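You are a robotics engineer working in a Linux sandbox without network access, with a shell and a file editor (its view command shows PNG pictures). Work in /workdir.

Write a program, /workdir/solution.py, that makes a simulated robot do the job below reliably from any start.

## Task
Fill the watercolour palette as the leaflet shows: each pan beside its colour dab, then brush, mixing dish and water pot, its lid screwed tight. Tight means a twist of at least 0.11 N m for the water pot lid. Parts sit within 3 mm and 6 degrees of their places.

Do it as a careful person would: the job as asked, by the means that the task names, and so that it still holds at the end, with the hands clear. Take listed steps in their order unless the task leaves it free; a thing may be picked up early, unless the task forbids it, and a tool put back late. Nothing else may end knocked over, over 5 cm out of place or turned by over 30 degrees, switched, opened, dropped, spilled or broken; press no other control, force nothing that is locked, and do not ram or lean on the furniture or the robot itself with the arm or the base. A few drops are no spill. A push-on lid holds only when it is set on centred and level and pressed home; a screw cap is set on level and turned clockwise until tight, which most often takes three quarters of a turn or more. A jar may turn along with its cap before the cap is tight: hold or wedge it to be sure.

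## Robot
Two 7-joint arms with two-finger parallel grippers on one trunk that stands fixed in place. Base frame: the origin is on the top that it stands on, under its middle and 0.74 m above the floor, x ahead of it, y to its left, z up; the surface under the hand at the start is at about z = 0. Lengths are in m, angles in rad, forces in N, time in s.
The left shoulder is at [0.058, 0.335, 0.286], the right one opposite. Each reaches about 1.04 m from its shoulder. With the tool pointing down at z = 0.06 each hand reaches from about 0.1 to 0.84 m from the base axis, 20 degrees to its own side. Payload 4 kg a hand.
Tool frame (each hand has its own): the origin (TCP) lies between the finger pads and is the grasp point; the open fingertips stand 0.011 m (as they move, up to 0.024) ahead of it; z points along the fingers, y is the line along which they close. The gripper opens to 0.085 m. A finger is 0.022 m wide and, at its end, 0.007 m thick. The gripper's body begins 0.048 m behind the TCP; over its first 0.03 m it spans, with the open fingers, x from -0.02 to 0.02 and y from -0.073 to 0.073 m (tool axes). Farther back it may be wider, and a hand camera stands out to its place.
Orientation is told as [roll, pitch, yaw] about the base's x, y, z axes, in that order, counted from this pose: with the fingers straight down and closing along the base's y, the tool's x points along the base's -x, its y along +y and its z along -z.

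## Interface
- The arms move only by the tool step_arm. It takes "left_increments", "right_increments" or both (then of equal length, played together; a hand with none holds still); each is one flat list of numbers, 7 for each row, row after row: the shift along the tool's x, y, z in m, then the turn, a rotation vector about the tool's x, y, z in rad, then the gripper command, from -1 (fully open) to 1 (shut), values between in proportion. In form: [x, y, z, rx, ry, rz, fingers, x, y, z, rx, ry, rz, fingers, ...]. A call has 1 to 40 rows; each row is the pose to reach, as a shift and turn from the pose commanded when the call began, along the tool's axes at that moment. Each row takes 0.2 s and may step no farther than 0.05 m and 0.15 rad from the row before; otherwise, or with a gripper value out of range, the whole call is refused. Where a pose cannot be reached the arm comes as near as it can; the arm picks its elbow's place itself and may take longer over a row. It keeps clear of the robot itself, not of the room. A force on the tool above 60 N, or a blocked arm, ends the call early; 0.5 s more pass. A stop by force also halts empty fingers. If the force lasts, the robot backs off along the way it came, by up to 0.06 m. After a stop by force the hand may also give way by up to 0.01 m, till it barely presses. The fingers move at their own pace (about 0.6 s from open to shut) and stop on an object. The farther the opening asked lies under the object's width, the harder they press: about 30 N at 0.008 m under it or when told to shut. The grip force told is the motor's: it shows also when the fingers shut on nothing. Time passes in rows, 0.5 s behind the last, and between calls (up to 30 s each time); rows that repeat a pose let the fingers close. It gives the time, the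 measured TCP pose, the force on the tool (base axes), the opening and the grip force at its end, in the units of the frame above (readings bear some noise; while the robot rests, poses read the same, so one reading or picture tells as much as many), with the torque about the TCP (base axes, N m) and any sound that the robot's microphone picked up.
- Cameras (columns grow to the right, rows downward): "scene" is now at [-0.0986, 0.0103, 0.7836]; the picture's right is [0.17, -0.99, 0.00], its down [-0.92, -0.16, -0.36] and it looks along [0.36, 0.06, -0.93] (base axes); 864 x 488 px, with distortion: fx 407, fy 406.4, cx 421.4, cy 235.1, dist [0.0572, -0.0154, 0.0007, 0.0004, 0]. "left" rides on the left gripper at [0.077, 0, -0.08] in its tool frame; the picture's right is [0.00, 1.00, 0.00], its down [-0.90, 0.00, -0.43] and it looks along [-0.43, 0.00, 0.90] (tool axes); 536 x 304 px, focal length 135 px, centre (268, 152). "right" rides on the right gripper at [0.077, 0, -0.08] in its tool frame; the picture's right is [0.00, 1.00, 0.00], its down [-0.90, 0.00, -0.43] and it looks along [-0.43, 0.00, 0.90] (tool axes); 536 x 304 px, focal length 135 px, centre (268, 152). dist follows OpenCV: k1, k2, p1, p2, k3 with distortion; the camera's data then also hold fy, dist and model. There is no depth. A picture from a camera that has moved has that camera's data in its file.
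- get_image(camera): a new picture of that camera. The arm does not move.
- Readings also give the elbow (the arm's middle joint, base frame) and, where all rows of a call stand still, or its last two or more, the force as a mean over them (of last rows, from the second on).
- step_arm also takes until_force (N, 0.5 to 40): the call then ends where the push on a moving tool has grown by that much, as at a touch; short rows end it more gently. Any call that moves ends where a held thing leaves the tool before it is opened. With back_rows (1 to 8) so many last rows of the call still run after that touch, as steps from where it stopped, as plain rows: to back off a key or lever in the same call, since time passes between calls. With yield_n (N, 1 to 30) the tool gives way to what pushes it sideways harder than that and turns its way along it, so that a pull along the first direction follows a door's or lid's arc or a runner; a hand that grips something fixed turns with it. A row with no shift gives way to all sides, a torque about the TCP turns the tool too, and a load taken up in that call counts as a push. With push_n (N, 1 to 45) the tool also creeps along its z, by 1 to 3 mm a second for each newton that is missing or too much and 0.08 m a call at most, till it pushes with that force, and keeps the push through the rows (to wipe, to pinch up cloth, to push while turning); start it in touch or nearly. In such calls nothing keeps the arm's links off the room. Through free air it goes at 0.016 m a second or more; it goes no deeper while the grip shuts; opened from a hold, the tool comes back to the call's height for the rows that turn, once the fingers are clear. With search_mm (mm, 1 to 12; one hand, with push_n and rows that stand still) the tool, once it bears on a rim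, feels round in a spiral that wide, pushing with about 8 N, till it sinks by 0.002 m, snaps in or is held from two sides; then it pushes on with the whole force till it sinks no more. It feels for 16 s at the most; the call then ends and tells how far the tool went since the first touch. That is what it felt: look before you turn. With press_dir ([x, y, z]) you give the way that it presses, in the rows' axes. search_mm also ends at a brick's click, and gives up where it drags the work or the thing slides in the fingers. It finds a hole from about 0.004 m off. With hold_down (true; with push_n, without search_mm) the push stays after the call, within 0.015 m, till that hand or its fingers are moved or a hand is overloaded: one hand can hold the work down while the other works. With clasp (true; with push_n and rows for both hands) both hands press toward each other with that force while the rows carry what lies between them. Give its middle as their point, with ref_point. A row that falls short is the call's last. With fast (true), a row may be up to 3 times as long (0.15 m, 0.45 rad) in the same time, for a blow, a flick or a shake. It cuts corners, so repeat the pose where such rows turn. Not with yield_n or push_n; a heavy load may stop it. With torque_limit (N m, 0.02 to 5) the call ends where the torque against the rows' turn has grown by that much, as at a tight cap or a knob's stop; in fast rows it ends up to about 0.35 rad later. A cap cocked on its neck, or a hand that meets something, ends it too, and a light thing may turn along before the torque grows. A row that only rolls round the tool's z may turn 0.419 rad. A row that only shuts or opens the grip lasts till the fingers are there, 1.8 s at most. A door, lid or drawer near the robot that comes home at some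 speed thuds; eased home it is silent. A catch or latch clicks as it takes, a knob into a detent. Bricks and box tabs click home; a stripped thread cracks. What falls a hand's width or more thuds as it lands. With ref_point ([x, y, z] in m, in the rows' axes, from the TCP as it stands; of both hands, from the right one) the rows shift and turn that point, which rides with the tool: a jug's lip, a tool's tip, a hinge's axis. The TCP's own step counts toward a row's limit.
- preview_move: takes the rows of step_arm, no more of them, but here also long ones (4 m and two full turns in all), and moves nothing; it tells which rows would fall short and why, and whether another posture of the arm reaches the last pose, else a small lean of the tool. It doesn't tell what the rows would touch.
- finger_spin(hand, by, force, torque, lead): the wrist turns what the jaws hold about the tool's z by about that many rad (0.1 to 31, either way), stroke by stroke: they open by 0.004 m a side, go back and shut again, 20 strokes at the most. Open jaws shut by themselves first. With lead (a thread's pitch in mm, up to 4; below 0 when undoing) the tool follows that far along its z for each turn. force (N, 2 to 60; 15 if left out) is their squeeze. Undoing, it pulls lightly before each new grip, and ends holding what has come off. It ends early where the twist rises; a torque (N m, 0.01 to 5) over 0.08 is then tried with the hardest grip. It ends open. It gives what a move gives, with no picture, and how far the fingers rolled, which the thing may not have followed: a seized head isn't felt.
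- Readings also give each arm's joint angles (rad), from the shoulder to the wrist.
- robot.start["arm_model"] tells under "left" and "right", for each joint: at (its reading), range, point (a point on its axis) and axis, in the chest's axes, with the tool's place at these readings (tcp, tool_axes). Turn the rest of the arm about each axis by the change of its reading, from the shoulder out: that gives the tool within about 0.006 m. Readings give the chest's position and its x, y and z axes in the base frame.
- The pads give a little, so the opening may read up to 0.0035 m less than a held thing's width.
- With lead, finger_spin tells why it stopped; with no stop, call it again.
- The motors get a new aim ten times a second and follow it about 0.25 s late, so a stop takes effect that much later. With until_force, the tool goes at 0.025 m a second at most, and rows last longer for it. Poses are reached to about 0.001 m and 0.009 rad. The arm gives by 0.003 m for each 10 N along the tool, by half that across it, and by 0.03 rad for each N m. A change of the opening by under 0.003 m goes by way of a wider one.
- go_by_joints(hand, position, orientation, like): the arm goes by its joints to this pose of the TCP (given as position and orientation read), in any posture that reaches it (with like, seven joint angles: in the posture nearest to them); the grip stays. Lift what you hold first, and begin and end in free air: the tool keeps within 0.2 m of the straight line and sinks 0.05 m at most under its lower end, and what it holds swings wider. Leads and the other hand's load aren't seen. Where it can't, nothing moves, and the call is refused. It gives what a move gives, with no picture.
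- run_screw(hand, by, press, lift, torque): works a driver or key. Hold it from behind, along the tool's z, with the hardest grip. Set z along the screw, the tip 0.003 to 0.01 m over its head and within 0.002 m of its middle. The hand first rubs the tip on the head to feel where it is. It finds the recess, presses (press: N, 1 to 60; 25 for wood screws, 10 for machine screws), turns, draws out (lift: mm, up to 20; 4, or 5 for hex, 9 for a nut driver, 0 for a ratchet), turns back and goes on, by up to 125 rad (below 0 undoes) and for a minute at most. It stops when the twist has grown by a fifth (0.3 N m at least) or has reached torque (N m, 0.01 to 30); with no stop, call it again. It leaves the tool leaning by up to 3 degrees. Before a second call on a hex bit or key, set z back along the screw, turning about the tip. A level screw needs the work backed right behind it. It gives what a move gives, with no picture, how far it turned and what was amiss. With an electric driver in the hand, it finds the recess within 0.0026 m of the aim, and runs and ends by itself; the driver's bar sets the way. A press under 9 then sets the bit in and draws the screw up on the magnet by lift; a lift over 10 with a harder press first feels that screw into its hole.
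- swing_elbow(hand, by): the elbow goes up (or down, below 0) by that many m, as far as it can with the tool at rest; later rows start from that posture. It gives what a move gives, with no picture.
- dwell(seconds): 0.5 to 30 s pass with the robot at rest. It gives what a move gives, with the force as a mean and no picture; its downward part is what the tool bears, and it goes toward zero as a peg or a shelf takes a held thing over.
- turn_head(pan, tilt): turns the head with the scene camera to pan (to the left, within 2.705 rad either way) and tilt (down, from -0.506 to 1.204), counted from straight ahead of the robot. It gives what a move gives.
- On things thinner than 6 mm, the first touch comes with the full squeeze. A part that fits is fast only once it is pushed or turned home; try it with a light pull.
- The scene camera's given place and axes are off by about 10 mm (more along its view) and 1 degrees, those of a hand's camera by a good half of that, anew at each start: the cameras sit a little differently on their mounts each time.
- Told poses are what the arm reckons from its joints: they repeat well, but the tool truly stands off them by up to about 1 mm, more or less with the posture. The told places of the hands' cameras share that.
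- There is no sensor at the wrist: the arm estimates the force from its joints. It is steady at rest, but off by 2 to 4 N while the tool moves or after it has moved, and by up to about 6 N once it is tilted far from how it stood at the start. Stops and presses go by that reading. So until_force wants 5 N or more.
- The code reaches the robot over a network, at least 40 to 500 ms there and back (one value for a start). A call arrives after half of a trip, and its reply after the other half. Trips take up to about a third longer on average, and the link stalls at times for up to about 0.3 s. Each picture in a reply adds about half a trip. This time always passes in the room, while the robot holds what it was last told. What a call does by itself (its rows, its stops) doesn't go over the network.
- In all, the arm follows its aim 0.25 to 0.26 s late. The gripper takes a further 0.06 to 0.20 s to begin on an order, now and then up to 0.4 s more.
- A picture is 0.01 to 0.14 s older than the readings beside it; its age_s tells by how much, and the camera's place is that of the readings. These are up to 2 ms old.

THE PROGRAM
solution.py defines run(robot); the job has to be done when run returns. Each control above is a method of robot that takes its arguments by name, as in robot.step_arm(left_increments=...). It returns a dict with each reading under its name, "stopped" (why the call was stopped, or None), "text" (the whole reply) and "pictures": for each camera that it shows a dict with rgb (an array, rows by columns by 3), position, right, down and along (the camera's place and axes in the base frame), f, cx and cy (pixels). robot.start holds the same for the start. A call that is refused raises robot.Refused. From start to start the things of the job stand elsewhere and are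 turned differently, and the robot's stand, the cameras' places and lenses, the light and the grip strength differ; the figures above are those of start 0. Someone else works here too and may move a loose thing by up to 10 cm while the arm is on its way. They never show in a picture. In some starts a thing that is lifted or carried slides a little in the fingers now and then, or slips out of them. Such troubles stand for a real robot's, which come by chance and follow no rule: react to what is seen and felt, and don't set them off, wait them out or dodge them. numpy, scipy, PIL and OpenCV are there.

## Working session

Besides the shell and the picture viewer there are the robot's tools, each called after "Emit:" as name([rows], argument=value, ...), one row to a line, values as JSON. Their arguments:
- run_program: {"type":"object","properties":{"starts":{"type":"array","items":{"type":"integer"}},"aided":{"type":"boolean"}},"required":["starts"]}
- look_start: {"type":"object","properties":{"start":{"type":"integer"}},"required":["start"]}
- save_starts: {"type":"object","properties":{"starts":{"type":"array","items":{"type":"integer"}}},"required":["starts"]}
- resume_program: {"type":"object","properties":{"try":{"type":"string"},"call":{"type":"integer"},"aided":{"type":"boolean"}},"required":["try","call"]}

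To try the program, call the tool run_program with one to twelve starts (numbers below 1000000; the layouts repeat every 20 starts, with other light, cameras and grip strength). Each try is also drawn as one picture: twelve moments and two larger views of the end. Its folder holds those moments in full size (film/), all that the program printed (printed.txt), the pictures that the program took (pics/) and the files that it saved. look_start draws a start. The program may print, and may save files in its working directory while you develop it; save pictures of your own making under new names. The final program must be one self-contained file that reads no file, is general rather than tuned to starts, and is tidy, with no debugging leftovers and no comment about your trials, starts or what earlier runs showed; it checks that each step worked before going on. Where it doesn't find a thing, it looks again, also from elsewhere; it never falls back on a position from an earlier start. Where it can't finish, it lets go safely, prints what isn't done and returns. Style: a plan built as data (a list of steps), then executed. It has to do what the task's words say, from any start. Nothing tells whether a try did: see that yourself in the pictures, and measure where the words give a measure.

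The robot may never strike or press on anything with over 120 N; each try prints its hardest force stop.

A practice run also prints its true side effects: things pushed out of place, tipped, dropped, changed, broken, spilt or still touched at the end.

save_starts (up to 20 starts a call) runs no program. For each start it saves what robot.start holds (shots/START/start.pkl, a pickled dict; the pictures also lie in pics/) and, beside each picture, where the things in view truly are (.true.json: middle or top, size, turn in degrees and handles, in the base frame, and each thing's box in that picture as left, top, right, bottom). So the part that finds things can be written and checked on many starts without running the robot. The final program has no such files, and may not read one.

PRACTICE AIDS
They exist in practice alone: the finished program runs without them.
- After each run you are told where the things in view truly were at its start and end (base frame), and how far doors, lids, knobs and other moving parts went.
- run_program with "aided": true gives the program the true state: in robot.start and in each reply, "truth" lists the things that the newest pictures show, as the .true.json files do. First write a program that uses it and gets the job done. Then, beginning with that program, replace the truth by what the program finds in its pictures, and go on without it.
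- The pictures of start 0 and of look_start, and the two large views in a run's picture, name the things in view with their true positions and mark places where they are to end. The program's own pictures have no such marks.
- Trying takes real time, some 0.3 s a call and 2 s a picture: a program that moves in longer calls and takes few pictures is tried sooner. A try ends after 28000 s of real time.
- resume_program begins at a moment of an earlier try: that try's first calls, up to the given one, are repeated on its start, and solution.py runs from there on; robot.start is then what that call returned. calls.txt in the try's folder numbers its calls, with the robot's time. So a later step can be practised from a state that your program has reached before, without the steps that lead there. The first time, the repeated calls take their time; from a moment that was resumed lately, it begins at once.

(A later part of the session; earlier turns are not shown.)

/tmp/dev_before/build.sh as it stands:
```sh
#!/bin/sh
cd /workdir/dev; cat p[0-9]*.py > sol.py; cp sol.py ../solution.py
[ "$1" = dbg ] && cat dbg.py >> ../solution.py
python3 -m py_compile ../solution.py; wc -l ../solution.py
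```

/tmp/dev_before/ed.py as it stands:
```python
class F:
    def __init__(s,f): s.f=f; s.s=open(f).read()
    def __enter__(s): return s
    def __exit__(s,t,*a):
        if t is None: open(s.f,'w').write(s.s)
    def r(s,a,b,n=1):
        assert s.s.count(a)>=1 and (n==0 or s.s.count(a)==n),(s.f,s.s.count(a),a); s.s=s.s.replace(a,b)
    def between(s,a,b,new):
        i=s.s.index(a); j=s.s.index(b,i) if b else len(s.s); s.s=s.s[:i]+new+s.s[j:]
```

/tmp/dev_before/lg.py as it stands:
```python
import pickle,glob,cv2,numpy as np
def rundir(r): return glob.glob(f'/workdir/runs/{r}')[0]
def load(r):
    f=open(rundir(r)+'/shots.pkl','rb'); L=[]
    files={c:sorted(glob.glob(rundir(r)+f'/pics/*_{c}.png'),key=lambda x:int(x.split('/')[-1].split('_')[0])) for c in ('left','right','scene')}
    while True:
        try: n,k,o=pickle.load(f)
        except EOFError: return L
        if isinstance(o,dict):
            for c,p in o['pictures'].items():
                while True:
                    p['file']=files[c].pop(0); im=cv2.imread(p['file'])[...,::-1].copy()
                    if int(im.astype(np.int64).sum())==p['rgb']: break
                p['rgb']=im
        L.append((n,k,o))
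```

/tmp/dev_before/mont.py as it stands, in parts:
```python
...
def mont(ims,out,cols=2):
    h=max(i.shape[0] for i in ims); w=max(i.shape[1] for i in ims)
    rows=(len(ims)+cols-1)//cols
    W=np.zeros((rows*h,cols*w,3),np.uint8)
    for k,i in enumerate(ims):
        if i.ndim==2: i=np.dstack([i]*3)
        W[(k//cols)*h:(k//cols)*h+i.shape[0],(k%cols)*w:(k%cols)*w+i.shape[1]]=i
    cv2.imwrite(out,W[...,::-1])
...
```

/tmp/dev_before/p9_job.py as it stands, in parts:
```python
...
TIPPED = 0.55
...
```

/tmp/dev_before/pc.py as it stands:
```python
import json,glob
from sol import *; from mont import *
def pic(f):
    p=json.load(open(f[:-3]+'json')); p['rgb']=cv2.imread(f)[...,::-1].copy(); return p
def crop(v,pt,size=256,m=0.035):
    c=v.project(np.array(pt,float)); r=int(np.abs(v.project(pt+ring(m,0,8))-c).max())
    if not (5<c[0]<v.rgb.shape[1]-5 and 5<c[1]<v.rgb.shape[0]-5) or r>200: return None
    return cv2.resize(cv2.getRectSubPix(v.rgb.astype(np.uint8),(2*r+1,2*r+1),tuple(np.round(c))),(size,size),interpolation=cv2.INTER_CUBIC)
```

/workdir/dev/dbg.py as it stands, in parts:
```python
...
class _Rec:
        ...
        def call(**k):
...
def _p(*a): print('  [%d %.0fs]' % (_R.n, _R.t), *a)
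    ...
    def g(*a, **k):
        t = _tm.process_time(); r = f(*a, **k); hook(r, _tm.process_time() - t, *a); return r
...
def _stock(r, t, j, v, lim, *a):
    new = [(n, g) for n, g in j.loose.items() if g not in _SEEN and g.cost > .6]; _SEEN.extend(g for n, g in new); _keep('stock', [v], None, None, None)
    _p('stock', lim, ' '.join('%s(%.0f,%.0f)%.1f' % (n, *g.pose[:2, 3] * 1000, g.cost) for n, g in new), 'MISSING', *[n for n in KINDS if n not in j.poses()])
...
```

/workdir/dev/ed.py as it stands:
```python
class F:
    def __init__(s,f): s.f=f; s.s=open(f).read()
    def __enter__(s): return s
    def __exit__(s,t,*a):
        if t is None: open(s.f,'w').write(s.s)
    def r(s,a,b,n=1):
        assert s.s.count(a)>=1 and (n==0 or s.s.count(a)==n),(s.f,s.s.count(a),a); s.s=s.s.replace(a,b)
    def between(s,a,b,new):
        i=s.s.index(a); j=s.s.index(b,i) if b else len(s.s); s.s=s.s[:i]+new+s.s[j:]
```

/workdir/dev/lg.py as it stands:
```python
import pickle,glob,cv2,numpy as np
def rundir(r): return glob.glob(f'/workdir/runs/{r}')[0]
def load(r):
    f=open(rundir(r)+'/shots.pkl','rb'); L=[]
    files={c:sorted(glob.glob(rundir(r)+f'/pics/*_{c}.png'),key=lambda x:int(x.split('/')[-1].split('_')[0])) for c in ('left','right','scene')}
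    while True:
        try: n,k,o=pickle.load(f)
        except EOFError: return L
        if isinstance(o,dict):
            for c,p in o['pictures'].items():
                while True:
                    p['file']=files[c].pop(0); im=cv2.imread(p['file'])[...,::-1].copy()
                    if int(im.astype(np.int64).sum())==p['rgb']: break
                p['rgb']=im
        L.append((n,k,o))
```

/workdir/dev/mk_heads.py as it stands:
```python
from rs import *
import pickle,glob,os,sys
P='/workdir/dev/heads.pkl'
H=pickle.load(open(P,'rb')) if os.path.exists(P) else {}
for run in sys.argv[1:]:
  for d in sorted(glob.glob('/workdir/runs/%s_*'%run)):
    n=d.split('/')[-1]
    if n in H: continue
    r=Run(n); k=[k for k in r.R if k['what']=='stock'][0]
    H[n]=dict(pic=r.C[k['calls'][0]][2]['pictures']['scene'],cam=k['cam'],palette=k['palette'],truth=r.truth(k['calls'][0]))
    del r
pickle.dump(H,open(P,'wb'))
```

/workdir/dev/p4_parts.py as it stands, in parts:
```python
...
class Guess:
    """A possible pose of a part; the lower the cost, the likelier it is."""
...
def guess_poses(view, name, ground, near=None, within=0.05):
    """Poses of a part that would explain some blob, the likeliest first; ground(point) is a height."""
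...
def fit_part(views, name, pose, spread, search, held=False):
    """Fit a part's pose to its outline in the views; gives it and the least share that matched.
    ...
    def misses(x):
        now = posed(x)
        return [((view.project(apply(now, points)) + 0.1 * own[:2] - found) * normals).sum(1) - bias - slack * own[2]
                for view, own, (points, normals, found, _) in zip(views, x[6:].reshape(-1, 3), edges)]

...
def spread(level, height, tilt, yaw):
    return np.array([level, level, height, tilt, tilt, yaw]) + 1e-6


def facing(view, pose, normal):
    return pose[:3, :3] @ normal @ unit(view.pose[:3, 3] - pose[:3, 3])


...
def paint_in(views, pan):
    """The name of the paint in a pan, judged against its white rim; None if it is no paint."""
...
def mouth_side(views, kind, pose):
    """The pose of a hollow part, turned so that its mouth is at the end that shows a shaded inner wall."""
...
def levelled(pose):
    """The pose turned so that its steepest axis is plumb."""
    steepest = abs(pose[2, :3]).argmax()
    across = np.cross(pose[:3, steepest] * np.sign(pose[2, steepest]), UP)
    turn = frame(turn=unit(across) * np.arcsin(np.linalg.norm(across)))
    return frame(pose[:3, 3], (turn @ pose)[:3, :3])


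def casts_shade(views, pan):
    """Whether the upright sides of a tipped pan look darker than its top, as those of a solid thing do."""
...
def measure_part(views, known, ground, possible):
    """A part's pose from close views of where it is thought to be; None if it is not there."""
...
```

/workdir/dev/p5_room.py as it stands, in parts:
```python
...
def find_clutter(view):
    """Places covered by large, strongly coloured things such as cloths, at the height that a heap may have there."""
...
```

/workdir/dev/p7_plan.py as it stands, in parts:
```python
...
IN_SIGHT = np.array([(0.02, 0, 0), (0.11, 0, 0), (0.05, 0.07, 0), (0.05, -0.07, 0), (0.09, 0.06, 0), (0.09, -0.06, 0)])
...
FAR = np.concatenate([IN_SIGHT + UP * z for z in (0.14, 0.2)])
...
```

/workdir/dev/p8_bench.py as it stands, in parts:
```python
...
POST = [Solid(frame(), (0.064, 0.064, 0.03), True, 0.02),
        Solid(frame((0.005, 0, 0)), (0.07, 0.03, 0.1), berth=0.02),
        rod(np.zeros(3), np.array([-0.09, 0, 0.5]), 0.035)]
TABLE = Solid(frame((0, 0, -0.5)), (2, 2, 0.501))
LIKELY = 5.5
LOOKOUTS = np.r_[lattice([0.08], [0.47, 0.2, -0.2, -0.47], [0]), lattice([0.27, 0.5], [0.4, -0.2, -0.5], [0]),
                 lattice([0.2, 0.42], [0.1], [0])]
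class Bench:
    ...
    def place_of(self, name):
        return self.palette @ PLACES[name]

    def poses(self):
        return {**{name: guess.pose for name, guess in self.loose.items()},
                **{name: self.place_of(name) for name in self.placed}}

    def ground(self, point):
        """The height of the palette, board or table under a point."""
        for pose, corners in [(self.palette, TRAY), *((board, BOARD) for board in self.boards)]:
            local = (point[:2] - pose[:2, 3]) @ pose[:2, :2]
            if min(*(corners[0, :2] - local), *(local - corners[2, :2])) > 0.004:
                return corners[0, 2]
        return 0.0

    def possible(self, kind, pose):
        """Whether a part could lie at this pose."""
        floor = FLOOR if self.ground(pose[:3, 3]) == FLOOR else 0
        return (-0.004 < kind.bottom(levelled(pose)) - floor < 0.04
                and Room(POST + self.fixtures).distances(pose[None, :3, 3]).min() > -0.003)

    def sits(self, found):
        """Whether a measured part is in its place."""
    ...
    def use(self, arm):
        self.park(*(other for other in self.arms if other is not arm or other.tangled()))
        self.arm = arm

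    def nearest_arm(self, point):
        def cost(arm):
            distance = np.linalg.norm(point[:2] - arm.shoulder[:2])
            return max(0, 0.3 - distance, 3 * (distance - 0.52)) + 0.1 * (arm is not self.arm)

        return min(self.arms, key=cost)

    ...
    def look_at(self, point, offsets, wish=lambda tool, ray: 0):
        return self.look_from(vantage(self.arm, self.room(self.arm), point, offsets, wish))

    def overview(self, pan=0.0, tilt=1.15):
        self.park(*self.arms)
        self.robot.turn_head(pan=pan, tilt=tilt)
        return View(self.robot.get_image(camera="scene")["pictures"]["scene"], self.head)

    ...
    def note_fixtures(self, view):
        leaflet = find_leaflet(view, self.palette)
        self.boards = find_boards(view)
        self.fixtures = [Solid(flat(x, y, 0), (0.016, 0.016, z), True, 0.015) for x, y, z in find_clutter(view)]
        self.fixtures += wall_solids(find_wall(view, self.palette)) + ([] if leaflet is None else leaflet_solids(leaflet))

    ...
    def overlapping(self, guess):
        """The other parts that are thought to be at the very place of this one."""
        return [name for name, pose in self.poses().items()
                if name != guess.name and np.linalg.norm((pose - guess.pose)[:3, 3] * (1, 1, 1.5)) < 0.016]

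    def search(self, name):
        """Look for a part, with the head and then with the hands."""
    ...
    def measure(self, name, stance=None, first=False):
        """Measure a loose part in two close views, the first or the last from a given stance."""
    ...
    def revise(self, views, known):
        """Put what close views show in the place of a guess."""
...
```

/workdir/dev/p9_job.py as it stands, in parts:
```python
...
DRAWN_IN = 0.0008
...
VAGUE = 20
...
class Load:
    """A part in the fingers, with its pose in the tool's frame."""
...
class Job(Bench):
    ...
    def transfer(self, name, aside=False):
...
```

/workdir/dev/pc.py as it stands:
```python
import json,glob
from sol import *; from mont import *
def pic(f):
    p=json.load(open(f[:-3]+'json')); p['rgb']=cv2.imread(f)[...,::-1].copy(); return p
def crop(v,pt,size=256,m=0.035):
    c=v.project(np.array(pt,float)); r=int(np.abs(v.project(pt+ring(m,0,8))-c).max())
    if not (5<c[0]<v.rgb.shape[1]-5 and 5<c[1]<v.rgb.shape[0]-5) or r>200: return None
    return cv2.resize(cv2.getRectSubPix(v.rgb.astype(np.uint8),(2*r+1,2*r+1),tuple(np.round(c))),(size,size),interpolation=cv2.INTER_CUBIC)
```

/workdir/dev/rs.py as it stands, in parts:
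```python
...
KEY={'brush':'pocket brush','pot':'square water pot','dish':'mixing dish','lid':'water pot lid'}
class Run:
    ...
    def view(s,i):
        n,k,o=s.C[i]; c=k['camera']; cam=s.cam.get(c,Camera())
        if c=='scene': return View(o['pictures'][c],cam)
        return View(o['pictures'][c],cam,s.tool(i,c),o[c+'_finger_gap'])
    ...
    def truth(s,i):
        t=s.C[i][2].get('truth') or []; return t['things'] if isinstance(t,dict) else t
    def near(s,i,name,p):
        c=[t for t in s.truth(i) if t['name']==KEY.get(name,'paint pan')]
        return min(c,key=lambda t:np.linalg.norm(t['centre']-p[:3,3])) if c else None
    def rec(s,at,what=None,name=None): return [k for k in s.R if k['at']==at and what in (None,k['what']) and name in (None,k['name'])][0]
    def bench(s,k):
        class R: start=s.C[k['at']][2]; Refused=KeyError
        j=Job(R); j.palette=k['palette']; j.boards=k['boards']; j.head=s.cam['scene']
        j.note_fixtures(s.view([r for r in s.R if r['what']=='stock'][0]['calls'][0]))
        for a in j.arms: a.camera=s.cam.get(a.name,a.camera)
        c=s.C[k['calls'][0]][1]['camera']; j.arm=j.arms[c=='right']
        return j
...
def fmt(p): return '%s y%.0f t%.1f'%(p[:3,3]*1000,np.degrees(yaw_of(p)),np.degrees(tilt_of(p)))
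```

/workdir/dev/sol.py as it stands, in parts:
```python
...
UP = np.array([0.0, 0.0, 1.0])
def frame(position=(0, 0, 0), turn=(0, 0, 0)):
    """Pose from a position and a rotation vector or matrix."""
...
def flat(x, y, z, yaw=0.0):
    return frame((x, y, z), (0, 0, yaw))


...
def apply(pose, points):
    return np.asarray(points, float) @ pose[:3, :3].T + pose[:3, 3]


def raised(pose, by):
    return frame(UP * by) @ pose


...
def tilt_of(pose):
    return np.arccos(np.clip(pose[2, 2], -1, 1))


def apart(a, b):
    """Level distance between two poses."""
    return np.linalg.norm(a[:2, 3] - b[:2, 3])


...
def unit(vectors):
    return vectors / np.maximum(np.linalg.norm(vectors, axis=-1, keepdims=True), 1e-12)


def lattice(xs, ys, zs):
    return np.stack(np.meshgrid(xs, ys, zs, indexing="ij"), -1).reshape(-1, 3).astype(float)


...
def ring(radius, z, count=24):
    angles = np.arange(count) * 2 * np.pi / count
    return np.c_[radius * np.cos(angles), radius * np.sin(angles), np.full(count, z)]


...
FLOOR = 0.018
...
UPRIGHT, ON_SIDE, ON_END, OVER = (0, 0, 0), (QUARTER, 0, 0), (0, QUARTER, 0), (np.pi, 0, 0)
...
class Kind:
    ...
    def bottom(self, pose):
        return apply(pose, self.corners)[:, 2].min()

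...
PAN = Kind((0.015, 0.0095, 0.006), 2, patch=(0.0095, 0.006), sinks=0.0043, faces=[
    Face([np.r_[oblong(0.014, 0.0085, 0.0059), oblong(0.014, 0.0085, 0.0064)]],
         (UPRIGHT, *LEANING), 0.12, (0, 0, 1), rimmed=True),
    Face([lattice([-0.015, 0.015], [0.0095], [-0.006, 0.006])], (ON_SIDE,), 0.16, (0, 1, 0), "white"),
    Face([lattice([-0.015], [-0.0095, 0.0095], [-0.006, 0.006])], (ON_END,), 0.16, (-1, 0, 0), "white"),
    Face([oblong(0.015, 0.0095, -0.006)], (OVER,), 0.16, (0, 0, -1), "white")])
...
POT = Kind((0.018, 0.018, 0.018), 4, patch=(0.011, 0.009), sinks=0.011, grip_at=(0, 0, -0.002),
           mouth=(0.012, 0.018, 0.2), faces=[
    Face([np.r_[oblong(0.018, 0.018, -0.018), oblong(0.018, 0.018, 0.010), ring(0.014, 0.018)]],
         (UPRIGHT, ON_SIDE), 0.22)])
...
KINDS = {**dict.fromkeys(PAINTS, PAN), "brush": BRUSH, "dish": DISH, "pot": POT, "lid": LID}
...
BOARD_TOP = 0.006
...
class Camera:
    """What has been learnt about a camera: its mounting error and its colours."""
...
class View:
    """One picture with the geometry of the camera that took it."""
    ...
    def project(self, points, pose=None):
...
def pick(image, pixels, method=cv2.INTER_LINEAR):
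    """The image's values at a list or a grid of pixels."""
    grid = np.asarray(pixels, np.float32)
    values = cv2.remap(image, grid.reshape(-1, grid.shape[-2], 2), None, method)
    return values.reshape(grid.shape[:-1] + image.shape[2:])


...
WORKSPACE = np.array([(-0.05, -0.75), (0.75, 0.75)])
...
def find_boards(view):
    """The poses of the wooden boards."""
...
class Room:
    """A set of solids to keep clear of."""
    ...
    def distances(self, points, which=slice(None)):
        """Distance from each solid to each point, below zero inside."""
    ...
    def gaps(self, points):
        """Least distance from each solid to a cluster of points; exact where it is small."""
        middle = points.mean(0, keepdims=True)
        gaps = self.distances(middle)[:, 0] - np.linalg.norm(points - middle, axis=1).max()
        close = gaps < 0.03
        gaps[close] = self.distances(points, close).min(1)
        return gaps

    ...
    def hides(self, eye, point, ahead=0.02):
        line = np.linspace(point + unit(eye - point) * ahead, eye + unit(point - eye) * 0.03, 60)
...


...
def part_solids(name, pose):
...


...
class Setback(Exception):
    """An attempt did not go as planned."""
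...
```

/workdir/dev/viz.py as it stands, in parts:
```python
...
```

View /tmp/a.png

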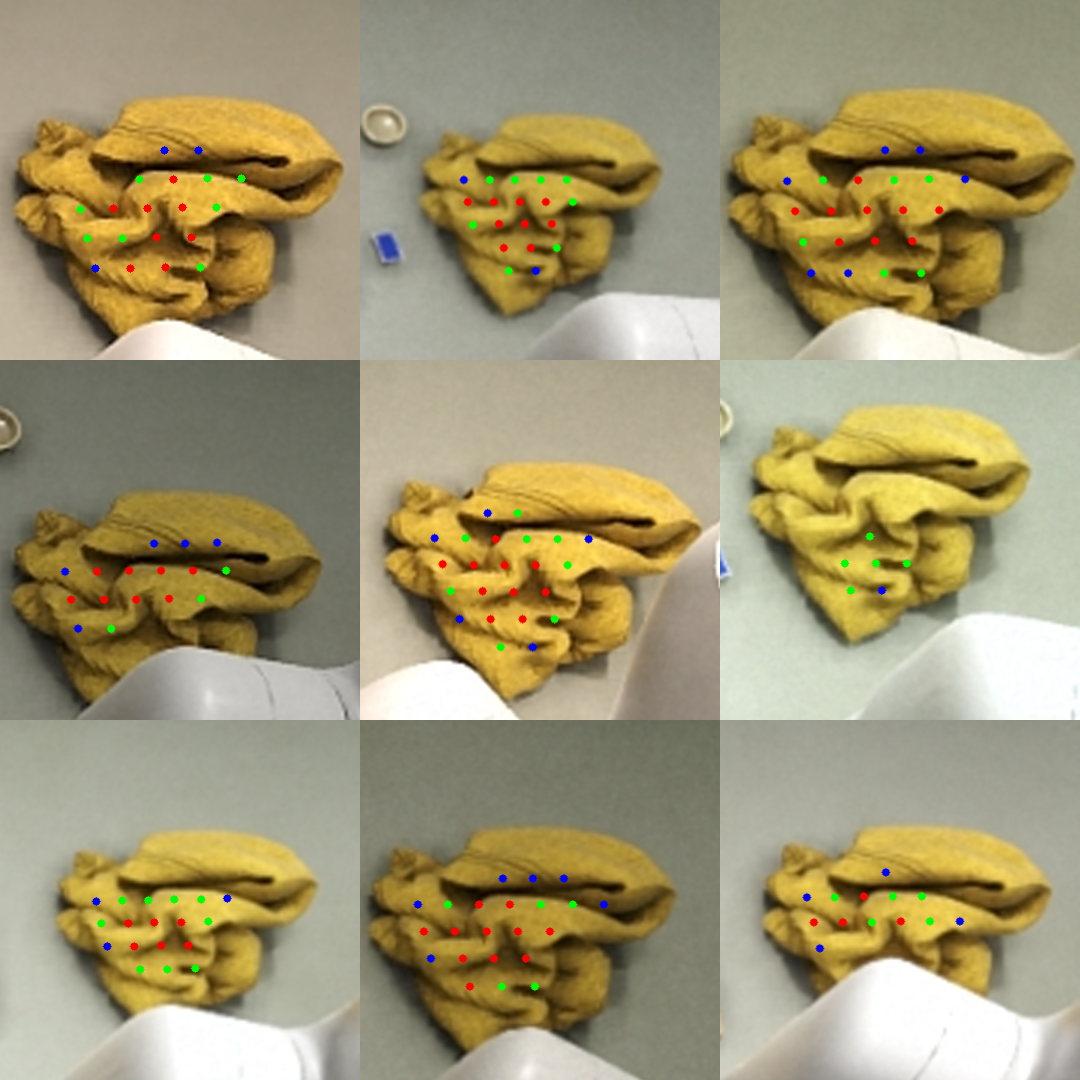

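```bash
cd /workdir/dev; ./py mk_heads.py 017 018; cat > /tmp/s7.py <<'E'
from rs import *
import pickle
H=pickle.load(open('heads.pkl','rb')); ims=[]
Y={0:-.529,5:-.429,6:-.429,9:-.429,17:-.629,18:-.629,2:-.529,3:-.579,4:-.529,7:-.629,8:-.529,10:-.529,12:-.629,13:-.629,14:-.529,11:-.479,15:-.429,16:-.579,19:-.529,1:-.629}
R=[]
for n,h in list(H.items()):
    v=View(h['pic'],Camera(**h['cam'])); s=int(n.split('start')[1])%20
    colour = cv2.blur(v.rgb, (3, 3)) / v.camera.white; ratio=(colour.min(-1)/colour.max(-1)).astype(np.float32)
    c=pick(ratio,v.project(lattice(np.linspace(.28,.37,12),Y[s]+np.linspace(-.04,.04,12),[.05])))
    B=find_boards(v); b=pick(ratio,v.project(np.concatenate([apply(x,lattice(*[np.linspace(-.1,.1,15)]*2,[0])) for x in B])))
    t=pick(ratio,v.project(lattice(np.linspace(.5,.6,12),np.linspace(-.6,-.3,12),[.0])))
    R.append((*np.percentile(c,[50,90]),*np.percentile(b,[15,50]),np.median(t),h['cam']['colours']['yellow'][2]/h['cam']['colours']['yellow'][0],len(B),n))
for r in sorted(R)[::3]+sorted(R)[-4:]: print(' '.join('%.2f'%x for x in r[:6]),*r[6:])
print('min board15',sorted((round(r[2],2),r[-1]) for r in R)[:5])
E
./py /tmp/s7.py
```

```text
0.30 0.35 0.59 0.66 0.84 0.07 2 018_start25
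0.31 0.37 0.64 0.71 0.90 0.07 2 017_start57
0.32 0.40 0.64 0.71 0.85 0.12 2 016_start61
0.32 0.37 0.65 0.73 0.90 0.08 2 016_start50
0.32 0.38 0.66 0.75 0.92 0.11 2 016_start45
0.33 0.39 0.65 0.75 0.92 0.11 2 017_start60
0.33 0.39 0.65 0.73 0.93 0.10 2 011_start22
0.34 0.39 0.68 0.75 0.93 0.06 2 016_start43
0.34 0.40 0.68 0.76 0.93 0.06 2 017_start62
0.34 0.40 0.68 0.75 0.92 0.11 2 017_start59
0.34 0.41 0.67 0.74 0.91 0.07 2 017_start74
0.35 0.41 0.70 0.77 0.96 0.07 2 013_start48
0.35 0.40 0.72 0.78 0.96 0.13 2 011_start26
0.35 0.41 0.71 0.77 0.94 0.06 2 011_start23
0.37 0.45 0.73 0.80 0.93 0.08 2 013_start46
0.37 0.45 0.71 0.77 0.95 0.17 2 011_start29
0.40 0.96 0.70 0.76 0.94 0.07 2 011_start24
0.40 0.93 0.69 0.76 0.92 0.08 2 016_start64
0.41 0.95 0.71 0.78 0.95 0.12 2 011_start33
0.42 0.96 0.70 0.77 0.95 0.11 2 017_start72
0.42 0.91 0.64 0.72 0.87 0.08 2 018_start32
0.42 0.96 0.70 0.77 0.95 0.11 2 017_start72
0.43 0.92 0.70 0.76 0.91 0.07 2 016_start44
0.72 0.89 0.63 0.70 0.86 0.08 2 011_start32
min board15 [(np.float64(0.59), '018_start25'), (np.float64(0.6), '011_start25'), (np.float64(0.63), '011_start32'), (np.float64(0.63), '011_start34'), (np.float64(0.63), '017_start55')]
```

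```bash
cd /workdir/dev; cat > /tmp/e1.py <<'E'
from ed import F
with F('p5_room.py') as f:
    f.r('''    vivid = (colour.min(-1) < 0.42 * colour.max(-1)).astype(np.uint8) * view.clear
    vivid = cv2.morphologyEx(cv2.morphologyEx(vivid, cv2.MORPH_CLOSE, np.ones((3, 3))),
                             cv2.MORPH_OPEN, cv2.getStructuringElement(cv2.MORPH_ELLIPSE, (23, 23)))
    grid = lattice(*(np.arange(low, high, 0.025) for low, high in WORKSPACE.T), [0])
''','''    paleness = (colour.min(-1) / (colour.max(-1) + 1e-3)).astype(np.float32)
    grid = lattice(*(np.arange(low, high, 0.025) for low, high in WORKSPACE.T), [0])
    vivid = (paleness < 0.58 * np.median(pick(paleness, view.project(grid)))).astype(np.uint8) * view.clear
    vivid = cv2.morphologyEx(cv2.morphologyEx(vivid, cv2.MORPH_CLOSE, np.ones((3, 3))),
                             cv2.MORPH_OPEN, cv2.getStructuringElement(cv2.MORPH_ELLIPSE, (23, 23)))
''')
E
./py /tmp/e1.py; ./build.sh; cat > /tmp/s6.py <<'E'
from rs import *
import pickle
H=pickle.load(open('heads.pkl','rb')); ims=[]; R=[]
for n,h in list(H.items()):
    v=View(h['pic'],Camera(**h['cam'])); C=find_clutter(v); im=cv2.resize(v.rgb.astype(np.uint8),None,fx=3,fy=3,interpolation=cv2.INTER_CUBIC)
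    T=np.array([t['centre'] for t in h['truth'] if t['name'] in ('paint pan',*KEY.values())])
    d=np.linalg.norm(T[:,None,:2]-C[:,:2],axis=2).min() if len(C) else 0
    R.append((len(C),n,int((C[:,1]>-.3).sum()),int(d*1000)))
    for c in C: cv2.circle(im,tuple(map(int,v.project(c*(1,1,0))*3+1)),4,{.05:(0,0,255),.085:(0,255,0),.12:(255,0,0)}[c[2]],-1)
    if len(C):
        m=v.project(np.median(C,0)*(1,1,.5))*3; ims.append((len(C),cv2.resize(cv2.getRectSubPix(im,(400,400),tuple(map(float,m))),(280,280))))
print(sorted(R)[:6],sorted(R)[-3:],[r for r in R if r[2]],sorted(R,key=lambda r:r[3])[:8],sep='\n')
ims=[i for _,i in sorted(ims,key=lambda x:x[0])]
mont(ims[:4]+ims[-2:]+ims[20:40:10],'/tmp/a.png',4)
E
./py /tmp/s6.py
```

```text
1984 ../solution.py
[(8, '011_start32', 0, 150), (12, '017_start72', 0, 150), (12, '018_start32', 0, 150), (14, '011_start33', 0, 82), (15, '016_start52', 0, 156), (16, '016_start53', 0, 81)]
[(27, '018_start41', 0, 68), (28, '013_start38', 0, 125), (28, '018_start38', 0, 125)]
[]
[(21, '017_start93', 0, 57), (26, '013_start36', 0, 64), (25, '018_start36', 0, 64), (26, '013_start41', 0, 68), (26, '016_start61', 0, 68), (27, '018_start41', 0, 68), (24, '011_start34', 0, 69), (25, '013_start54', 0, 69)]
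```

View /tmp/a.png

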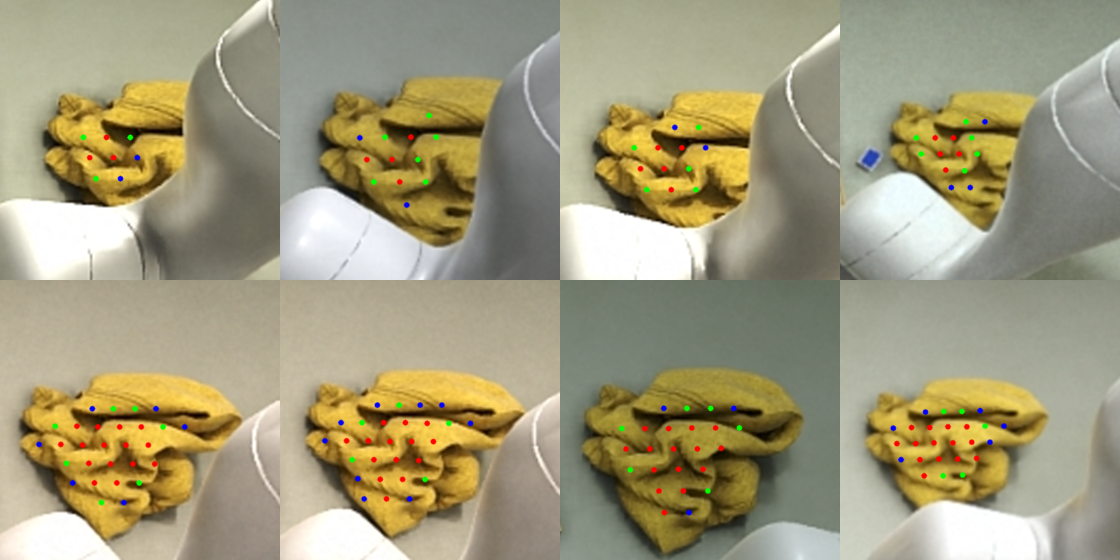

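```bash
cd /workdir/dev; cat > /tmp/e1.py <<'E'
from ed import F
with F('p8_bench.py') as f:
    f.r('(0.016, 0.016, z)','(0.023, 0.023, z)')
    f.r('LIKELY = 5.5\n','LIKELY, CONCEIVABLE = 5.5, 11\n')
    f.r('''        self.refuted = []
''','''        self.refuted, self.fallen = [], None
''')
    f.between('    def possible(','    def sits(','''    def possible(self, kind, pose, sure=()):
        """Whether a part could lie at this pose, given the parts that are in place or otherwise sure."""
        floor = FLOOR if self.ground(pose[:3, 3]) == FLOOR else 0
        parts = [s for name, at in self.poses().items() if name in (*self.placed, *sure) for s in part_solids(name, at)]
        core = apply(pose, np.concatenate([share * kind.corners for share in (0, 0.3, 0.6)]))
        return (-0.004 < kind.bottom(levelled(pose)) - floor < 0.04
                and Room(POST + self.fixtures).gaps(core[:1]).min() > -0.003
                and Room([TABLE, *parts]).gaps(core).min() > -0.004)

''')
    f.r('''        self.note_fixtures(view)
        self.take_stock(view, LIKELY)
''','''        self.note_fixtures(view)
        self.take_stock(view)
''')
    f.between('    def doubt(','    def overlapping(','''    def misses(self, guess):
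        """How often a close look has not borne out a guess like this one."""
        return sum(apart(miss.pose, guess.pose) < 0.015 for miss in self.refuted if miss.colour == guess.colour)

    def doubt(self, guess):
        """What speaks against a guess beyond its looks."""
        point = guess.pose[:3, 3]
        levels = {self.ground(beside) for beside in point + ring(0.03, 0, 8)}
        unpropped = (0.2 < tilt_of(guess.pose) < 1 and levels in ({0}, {BOARD_TOP})
                     and all(apart(guess.pose, pose) > 0.035 for pose in self.poses().values()))
        like_a_cell = guess.colour in ("white", "grey") and self.ground(point) == FLOOR
        by_fixture = Room(POST + self.fixtures).distances(point[None]).min() < 0.012
        doubt = 2.5 * self.misses(guess) + 2 * unpropped + 3 * like_a_cell + 1.5 * by_fixture
        if guess.colour == "white":
            doubt += 1.2 + min(self.misses(guess), 2) + 2 * (point[0] < 0.1)
        if self.fallen and self.fallen.name == guess.name:
            doubt += np.clip((apart(guess.pose, self.fallen.pose) - 0.13) / 0.05, -1, 2)
        return doubt

    def candidates(self, view, name, limit, count):
        """Guesses at a part's pose from one view, their costs raised by all that speaks against them."""
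        room = self.room(None if view.camera is self.head else self.arm)
        guesses = [Guess(name, g.pose, g.cost + self.doubt(g)) for g in guess_poses(view, name, self.ground)]
        guesses = [g for g in guesses if g.cost < limit and self.placed.isdisjoint(self.overlapping(g))
                   and not room.hides(view.pose[:3, 3], g.pose[:3, 3] + UP * 0.005, 0.03)]
        for guess in sorted(guesses, key=lambda g: g.cost)[:count]:
            pose, matched = fit_part([view], name, guess.pose, spread(0.003, 0.001, 0.03, 0.2), 2)
            odd = view.camera is not self.head and KINDS[name].face(pose).rimmed and paint_in([view], pose) != name
            yield Guess(name, pose, guess.cost + 5 * (1 - matched) + 2 * odd)

    def adopt(self, guess, limit):
        """Take a part to lie where a guess says, unless it is accounted for or another is likelier there."""
        rivals = [self.loose[name].cost if name in self.loose else 0 for name in self.overlapping(guess)]
        if guess.cost < limit and all(2 * guess.cost + 1 - rival < limit for rival in rivals):
            if guess.name not in self.poses():
                self.loose[guess.name] = guess

    def take_stock(self, *views):
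        """Note the likely places of the parts that are unaccounted for."""
        guesses = [guess for name in KINDS if name not in self.poses()
                   for view in views for guess in self.candidates(view, name, LIKELY, 4)]
        for guess in sorted(guesses, key=lambda g: g.cost):
            self.adopt(guess, LIKELY)

''')
    f.between('    def search(','    def measure(','''    def search(self, name):
        """Look for a part: with the head, then round where it fell, then all over the table."""
        views = [self.overview()]
        self.note_fixtures(views[0])
        self.take_stock(views[0])
        if self.confirm(name):
            return
        rounds = [(apply(self.fallen.pose, ring(0.06, 0, 4)), NEAR, 8)] if self.fallen else []
        for points, offsets, count in rounds + [(LOOKOUTS, FAR, 25)]:
            for point in points:
                self.use(self.nearest_arm(point))
                with contextlib.suppress(Setback):
                    views.append(self.look_at(point, offsets))
                    self.take_stock(views[-1])
                if self.confirm(name):
                    return
            guesses = [guess for view in views for guess in self.candidates(view, name, CONCEIVABLE, 10)]
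            untried = (guess for guess in sorted(guesses, key=lambda g: g.cost) if not self.misses(guess))
            for guess in itertools.islice(untried, count):
                self.adopt(guess, CONCEIVABLE)
                if self.confirm(name):
                    return
        self.refuted.clear()
        raise Setback("it is not to be seen")

    def confirm(self, name):
        """Take a close look at where a part is thought to be, if anywhere; tells whether it was found."""
        for _ in range(3):
            if name in self.loose:
                self.use(self.nearest_arm(self.loose[name].pose[:3, 3]))
                with contextlib.suppress(Setback):
                    self.measure(name, first=True)
                    return True
        self.loose.pop(name, None)
        return name in self.placed

''')
    f.r('''            self.refuted.append(known)
            self.take_stock(views[-1], LIKELY)
''','''            self.refuted += [known] * (known is not self.fallen)
            self.take_stock(*views)
''')
    f.r('''    def revise(self, views, known):
        """Put what close views show in the place of a guess."""
        found = measure_part(views, known, self.ground, self.possible)
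''','''    def revise(self, views, known, *sure):
        """Put what close views show in the place of a guess."""
        found = measure_part(views, known, self.ground, functools.partial(self.possible, sure=sure))
''')
    f.r('self.revise(views, known)\n                if not','self.revise(views, known, name)\n                if not')
    f.r('self.revise(views, guess)','self.revise(views, guess, name)')
    f.r('and not KINDS[other].face(guess.pose).colour:','and guess.colour == other:')
with F('p7_plan.py') as f:
    f.r('FAR = np','NEAR = np.concatenate([IN_SIGHT + UP * z for z in (0.09, 0.14)])\nFAR = np')
with F('p4_parts.py') as f:
    f.r('''    pose: np.ndarray
    cost: float

''','''    pose: np.ndarray
    cost: float

    @property
    def colour(self):
        return KINDS[self.name].face(self.pose).colour or self.name

''')
    f.between('    name, kind = known.name, KINDS[known.name]\n\n    def guesses','def settle','''    kind = KINDS[known.name]

    def guesses():
        yield known
        nearby = ([g for g in guess_poses(view, known.name, ground, known.pose[:3, 3]) if possible(kind, g.pose)][:5]
                  for view in views)
        yield from sorted(sum(nearby, []), key=lambda g: g.cost)
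        if kind is POT and best and tilt_of(best.pose) > TIPPED:
            yield from [Guess("pot", best.pose @ frame(turn=turn), 0) for turn in (ON_SIDE, ON_END, OVER)]
        if kind is PAN and best and tilt_of(best.pose) > 2.5:  # grey paint looks like a shaded underside
            yield Guess("grey", best.pose @ frame(turn=OVER), 0)

    best = None
    for guess in guesses():
        pose, matched = fit_part(views, guess.name, guess.pose, spread(0.005, 0.006, 0.15, 0.2), 5)
        if kind.face(pose) is not kind.face(guess.pose):
            continue
        if matched < 0.85 or kind is not PAN:
            pose = mouth_side(views, kind, pose) if kind.mouth else pose
            pose, matched = fit_part(views, guess.name, pose, spread(0.005, 0.006, 0.2, 0.2), 2)
        face = kind.face(pose)
        cost = 1 - matched + 0.15 * (tilt_of(pose) > 1)
        if (matched > (0.75 if kind is PAN and tilt_of(pose) > TIPPED else 0.5)
                and (best is None or cost < best.cost - 0.02) and possible(kind, pose)
                and (face.normal is None or all(facing(view, pose, face.normal) > 0.15 for view in views))
                and (not face.rimmed or paint_in(views, pose))
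                and (not face.colour or ground(pose[:3, 3]) < FLOOR or casts_shade(views, pose))):
            best = Guess(guess.name, pose, cost)
            if cost < 0.15:
                break
    return best


''')
with F('p9_job.py') as f:
    f.r('''    """A part in the fingers, with its pose in the tool's frame."""
    name: str
    pose: np.ndarray
    width: float
''','''    """A part in the fingers, with its pose in the tool's frame and the place where it was last felt."""
    name: str
    pose: np.ndarray
    width: float
    felt_at: np.ndarray
''')
    f.r('VAGUE = 20\n','VAGUE = 20\nOVERRUN = 0.08\n')
    f.r('''            name, point = self.load.name, (arm.aim @ self.load.pose)[:3, 3]
            self.loose[name] = Guess(name, flat(*point[:2], self.ground(point) + KINDS[name].half[2]), VAGUE)
            self.load = None
''','''            name, back = self.load.name, self.load.felt_at - arm.aim[:3, 3]
            point = arm.aim[:3, 3] + back * OVERRUN / max(np.hypot(*back[:2]), OVERRUN)
            self.fallen = Guess(name, flat(*point[:2], self.ground(point) + KINDS[name].half[2]), VAGUE)
            self.loose[name], self.load = self.fallen, None
''')
    f.r('''        self.load = Load(name, frame((x, pose[1, 3], z - DRAWN_IN), pose[:3, :3]), transfer.grip.width)
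''','''        pose[[0, 2], 3] = x, z - DRAWN_IN
        self.load = Load(name, pose, transfer.grip.width, arm.pose[:3, 3])
''')
    f.r('''        del self.loose[name]
        self.refuted.clear()
''','''        del self.loose[name]
        self.refuted, self.fallen = [], None
''')
    f.r('''            raise Setback("it slipped out of the fingers")

    def release''','''            raise Setback("it slipped out of the fingers")
        self.load.felt_at = arm.pose[:3, 3]

    def release''')
with F('dbg.py') as f:
    f.r("def _stock(r, t, j, v, lim, *a):","def _stock(r, t, j, v, *a):")
    f.r("_p('stock', lim, ' '","_p('stock %.1fs' % t, ' '")
E
./py /tmp/e1.py; ./build.sh; cat t_cov.py; cat t_set.py mk_set.py; ls /tmp/set_*
```

```text
2023 ../solution.py
from rs import *
import pickle,sys,time,sol
import t_col
H=pickle.load(open('heads.pkl','rb')); seen={}
for n,h in H.items(): seen[int(n.split('start')[1])%20]=n
def tp(t): return flat(*t['centre'],np.radians(t['yaw']+90))
def bench(l):
    h=H[seen[l]]
    class R: start=pickle.load(open('../shots/%d/start.pkl'%l,'rb')); Refused=KeyError
    j=Job(R); j.palette=h['palette']; v=View(h['pic'],Camera(**h['cam'])); j.head=v.camera; j.note_fixtures(v)
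    for a in j.arms: a.aim=a.pose=a.home; a.elbow=a.shoulder+[0,0.1*a.side,.4]
    return j,v
def grab(j,name,pose):
    kind=KINDS[name]
    rooms={a:j.room(a,name) for a in j.arms}
    for g in grips_of(kind):
        for a,room in rooms.items():
            s=best_stance(a,room,np.array(kind.equals(pose))@g.tool,g.width,PICK_PLAYS,a.aim)
            if s: return a,g,s
if __name__=='__main__':
    for l,n in ((2,'orange'),(19,'blue')):
        j,v=bench(l); T=t_col.truth(l); j.loose={n:Guess(n,tp(t),0) for n,t in T.items()}
        print(l,fmt(j.loose[n].pose),[fmt(b) for b in j.boards])
        r=grab(j,n,j.loose[n].pose); print(r and (r[0].name,r[1].width,r[1].cost,fmt(r[2].tool@DOWN)))
        try: tr=j.plan(n,False); print(tr.arm.name,fmt(tr.pick.tool@DOWN),fmt(tr.place.tool@DOWN),tr.final)
        except Setback as e: print(e)
from rs import *
import pickle,sys
S=pickle.load(open('/tmp/set_%s_%s.pkl'%(sys.argv[1],sys.argv[2]),'rb'))
last=None
for k in S:
    t=k['truth']
    if not t: continue
    p=flat(*t['centre'],np.radians(t['yaw']+90))
    for v in k['views']: v.rgb=v.rgb.astype(np.float32)
    j=Job.__new__(Job); j.palette=k['palette']; j.boards=k['boards']; j.fixtures=[]
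    cov=[v.shows(v.project(apply(p,KINDS[k['name']].corners))).mean() for v in k['views']]
    if k['run']!=last: print(); print(k['run'][-2:],end=' '); last=k['run']
    g=measure_part(k['views'],Guess(k['name'],levelled(k['pose']),0),j.ground,j.possible)
    k['views']=None
    if g:
        e=inverse(p)@g.pose
        print('%d:%s%s%s%s'%(k['at'],(e[:3,3]*1000).round(1),' FLIP' if e[1,1]<0 and k['name']=='brush' else '',(' T%.0f/%.0f'%(np.degrees(tilt_of(e)),t['tilt']) if tilt_of(e)>.1 or t['tilt']>15 else '')+(' c%.2f'%g.cost if g.cost>.3 else ''),'' if min(cov)>.99 else '*'),end=' ')
    else: print('%d:NONE%s'%(k['at'],'' if min(cov)>.99 else '*'),end=' ')
# collects measure records of runs into /tmp/set_<kind>.pkl : (run, at, name, [view dicts], pose, truth, palette, boards)
from rs import *
import sys,glob,pickle,os
kinds=sys.argv[2:]; out={k:[] for k in kinds}
for d in sorted(glob.glob('/workdir/runs/%s_*'%sys.argv[1])):
    r=Run(os.path.basename(d))
    for k in r.R:
        if k['what']=='measure' and k['name'] in kinds:
            vs=[r.view(c) for c in k['calls']]
            for v in vs: v.rgb=v.rgb.astype(np.uint8)
            ts=[r.near(c,k['name'],k['pose']) for c in k['calls']]
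            out[k['name']].append(dict(k,run=r.name,views=vs,truth=ts[-1] or ts[0]))
for k in kinds: pickle.dump(out[k],open('/tmp/set_%s_%s.pkl'%(sys.argv[1],k),'wb')); print(k,len(out[k]))
/tmp/set_011_brush.pkl
/tmp/set_011_dish.pkl
/tmp/set_011_lid.pkl
/tmp/set_011_pot.pkl
/tmp/set_013_brush.pkl
/tmp/set_013_dish.pkl
/tmp/set_013_lid.pkl
/tmp/set_013_pot.pkl
/tmp/set_014_dish.pkl
/tmp/set_014_lid.pkl
/tmp/set_014_pot.pkl
/tmp/set_015_dish.pkl
/tmp/set_015_pot.pkl
```

```bash
cd /workdir/dev; cat > /tmp/e1.py <<'E'
from ed import F
with F('p8_bench.py') as f:
    f.r('self.refuted += [known] * (known is not self.fallen)','self.refuted.append(known)')
    f.between('    def search(','    def confirm(','''    def search(self, name):
        """Look for a part: with the head, then round where it fell, then all over the table."""
        def shows_it(view):
            guesses.extend(self.candidates(view, name, CONCEIVABLE, 10))
            self.take_stock(view)
            return self.confirm(name)

        guesses, overview = [], self.overview()
        self.note_fixtures(overview)
        if shows_it(overview):
            return
        rounds = [(apply(self.fallen.pose, ring(0.06, 0, 4)), NEAR, 8)] if self.fallen else []
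        for points, offsets, count in rounds + [(LOOKOUTS, FAR, 25)]:
            for point in points:
                self.use(self.nearest_arm(point))
                with contextlib.suppress(Setback):
                    if shows_it(self.look_at(point, offsets)):
                        return
            untried = (guess for guess in sorted(guesses, key=lambda g: g.cost) if not self.misses(guess))
            for guess in itertools.islice(untried, count):
                self.adopt(guess, CONCEIVABLE)
                if self.confirm(name):
                    return
        self.refuted.clear()
        raise Setback("it is not to be seen")

''')
E
./py /tmp/e1.py; ./build.sh; cat > t_re.py <<'E'
# t_re.py RUN_startN[:call,call..] ... : replays measure records with the present code; prints those that differ (or the named ones)
from rs import *
import sys,time
def placed(r,k,j):
    T=r.truth(k['calls'][0])+r.truth(k['calls'][1])
    return {n for n in KINDS if n!=k['name'] and any(t['name']==KEY.get(n,'paint pan') and t['tilt']<8+180*(n=='brush') and np.linalg.norm(t['centre']-j.place_of(n)[:3,3])<.003 for t in T)}
for a in sys.argv[1:]:
    s,*c=a.split(':'); c=[int(x) for x in c[0].split(',')] if c else None; r=Run(s); j=None; N=0; T=0
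    for k in r.R:
        if k['what']!='measure' or (c and k['at'] not in c): continue
        j=j or r.bench(k); j.palette=k['palette']; j.placed=placed(r,k,j)
        vs=[r.view(i) for i in k['calls']]; t0=time.time()
        g=measure_part(vs,Guess(k['name'],k['pose'],0),j.ground,j.possible); o=k['result']; N+=1; T+=time.time()-t0
        if c or (g is None)!=(o is None) or g and abs(g.pose-o[0]).max()>1e-3:
            t=r.near(k['calls'][1],k['name'],g.pose if g else o[0] if o else k['pose'])
            print(s,k['at'],k['name'],'old',o and fmt(o[0])+' c%.2f'%o[1],'| new',g and g.name+fmt(g.pose)+' c%.2f'%g.cost,'| true',t and (t['centre'],t['tilt']))
    print(s,N,'%.2fs each'%(T/N))
E
./py t_re.py 018_start25:473,482,497,501,505,514 018_start26:554 018_start32:312,316 018_start36:389,475 018_start38:273 018_start30:85,111,119
```

```text
2024 ../solution.py
018_start25 473 dish old None | new None | true ([0.284, -0.163, 0.023], 30)
018_start25 473 pot old [281.9 -58.8  23.5] y123 t3.6 c0.21 | new pot[281.9 -58.8  23.5] y123 t3.6 c0.21 | true ([0.282, -0.059, 0.024], 0)
018_start25 482 dish old [278.9 190.8  34.6] y168 t153.0 c0.63 | new None | true ([0.284, -0.163, 0.023], 30)
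018_start25 497 dish old [276.1 123.3  24. ] y129 t7.2 c0.45 | new None | true ([0.284, -0.163, 0.023], 30)
018_start25 501 dish old [280.8 159.9  32.1] y-48 t11.7 c0.46 | new None | true ([0.284, -0.163, 0.023], 30)
018_start25 505 dish old [284.4 207.7  28.4] y-138 t17.0 c0.50 | new dish[283.9 173.3  44.4] y-150 t89.2 c0.63 | true ([0.284, -0.163, 0.023], 30)
018_start25 514 dish old [280.9 206.2  30.2] y-131 t15.6 c0.46 | new None | true ([0.284, -0.163, 0.023], 30)
018_start25 7 1.63s each
018_start26 554 black old [278.1 150.9  23.8] y-179 t6.3 c0.03 | new black[298.8 111.3  27.4] y-87 t165.4 c0.21 | true ([0.299, 0.111, 0.027], 167)
018_start26 1 2.00s each
018_start32 312 black old [228.  -48.7  23.1] y-145 t177.5 c0.28 | new None | true ([0.229, -0.049, 0.024], 0)
018_start32 316 black old [228.4 -47.6  22.6] y-30 t173.5 c0.21 | new None | true ([0.229, -0.049, 0.024], 0)
018_start32 2 1.88s each
018_start36 389 black old [278.2   2.1  23.7] y-0 t1.5 c0.00 | new None | true ([0.278, 0.002, 0.024], 0)
018_start36 475 black old [275.8 110.5  19.6] y4 t37.6 c0.24 | new black[275.8 110.5  19.6] y4 t37.6 c0.24 | true ([0.278, 0.095, 0.024], 0)
018_start36 2 1.71s each
018_start38 273 brown old [278.7  -1.3  23.9] y-1 t5.2 c0.11 | new None | true ([0.279, -0.001, 0.024], 0)
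018_start38 1 1.82s each
018_start30 85 yellow old [402.9 241.2  11.2] y123 t170.9 c0.21 | new yellow[402.9 241.2  11.2] y123 t170.9 c0.21 | true ([0.403, 0.241, 0.012], 180)
018_start30 85 green old [367.9 234.6  11.5] y-70 t0.4 c0.03 | new green[367.9 234.6  11.5] y-70 t0.4 c0.03 | true ([0.368, 0.234, 0.012], 0)
018_start30 85 grey old [402.9 241.2  11.2] y123 t170.9 c0.21 | new grey[402.9 241.2  11.2] y123 t170.9 c0.21 | true ([0.403, 0.241, 0.012], 180)
018_start30 111 yellow old [354.7 386.   11.4] y-18 t179.3 c0.15 | new grey[354.7 385.9  11.1] y-171 t0.7 c0.02 | true ([0.355, 0.386, 0.012], 0)
018_start30 111 grey old [354.8 385.9  11.1] y-171 t0.7 c0.02 | new grey[354.8 385.9  11.1] y-171 t0.7 c0.02 | true ([0.355, 0.386, 0.012], 0)
018_start30 119 yellow old [403.5 241.6  12.2] y-16 t176.6 c0.39 | new yellow[403.5 241.6  12.2] y-16 t176.6 c0.39 | true ([0.403, 0.241, 0.012], 180)
018_start30 119 green old [367.7 234.5  11.6] y-70 t1.1 c0.04 | new green[367.7 234.5  11.6] y-70 t1.1 c0.04 | true ([0.368, 0.234, 0.012], 0)
018_start30 119 grey old [403.5 241.6  12.2] y-16 t176.6 c0.39 | new grey[403.5 241.6  12.2] y-16 t176.6 c0.39 | true ([0.403, 0.241, 0.012], 180)
018_start30 8 0.80s each
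```

```bash
cd /workdir/dev; cat > /tmp/s8.py <<'E'
from rs import *
for s,at,n,p in (('018_start38',273,'brown',(279,-21,29)),('018_start32',312,'black',(257,-27,30)),('018_start32',316,'black',(257,-27,30))):
    r=Run(s); k=r.rec(at,'measure',n); j=r.bench(k); vs=[r.view(i) for i in k['calls']]; p=np.array(p)/1000
    print(s,[unit(v.pose[:3,3]-p) for v in vs])
    for g in [g for v in vs for g in guess_poses(v,n,j.ground,p,.02) if g.colour=='white'][:4]:
        for tilt in (0,-.55,.55):
            q=raised(g.pose@frame(turn=(tilt,0,0)),abs(tilt)*.007)
            pose,m=fit_part(vs,n,q,spread(0.005, 0.006, 0.15, 0.2), 5); pose,m2=fit_part(vs,n,pose,spread(0.005, 0.006, 0.2, 0.2), 2)
            if m2>.6: print('  t%.0f%+.1f'%(np.degrees(tilt_of(g.pose)),tilt),fmt(pose),'%.2f %.2f'%(m,m2),casts_shade(vs,pose),np.array([facing(v,pose,PAN.face(pose).normal) for v in vs]))
E
./py /tmp/s8.py
```

```text
018_start38 [array([-0. , -0.4,  0.9]), array([-0. ,  0.2,  1. ])]
  t180+0.0 [278.5 -21.   19.8] y-83 t178.6 0.68 0.68 True [0.9 1. ]
  t180-0.6 [278.6 -21.3  32.4] y1 t149.6 0.65 0.62 False [0.6 0.9]
  t180+0.6 [279.7 -21.9  34.3] y6 t148.0 0.81 0.82 False [1.  0.7]
  t90+0.0 [277.8 -25.9  19.1] y-7 t89.1 0.71 0.71 True [0.9 1. ]
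  t90-0.6 [275.8 -27.7  42.6] y-4 t44.9 0.79 0.78 False [0.9 0.5]
018_start32 [array([-0.1,  0.1,  1. ]), array([ 0.3, -0.3,  0.9])]
  t180+0.0 [261.  -27.6  27.9] y-125 t167.7 0.50 0.60 False [0.9 0.9]
018_start32 [array([-0.2,  0.1,  1. ]), array([ 0.3, -0.3,  0.9])]
```

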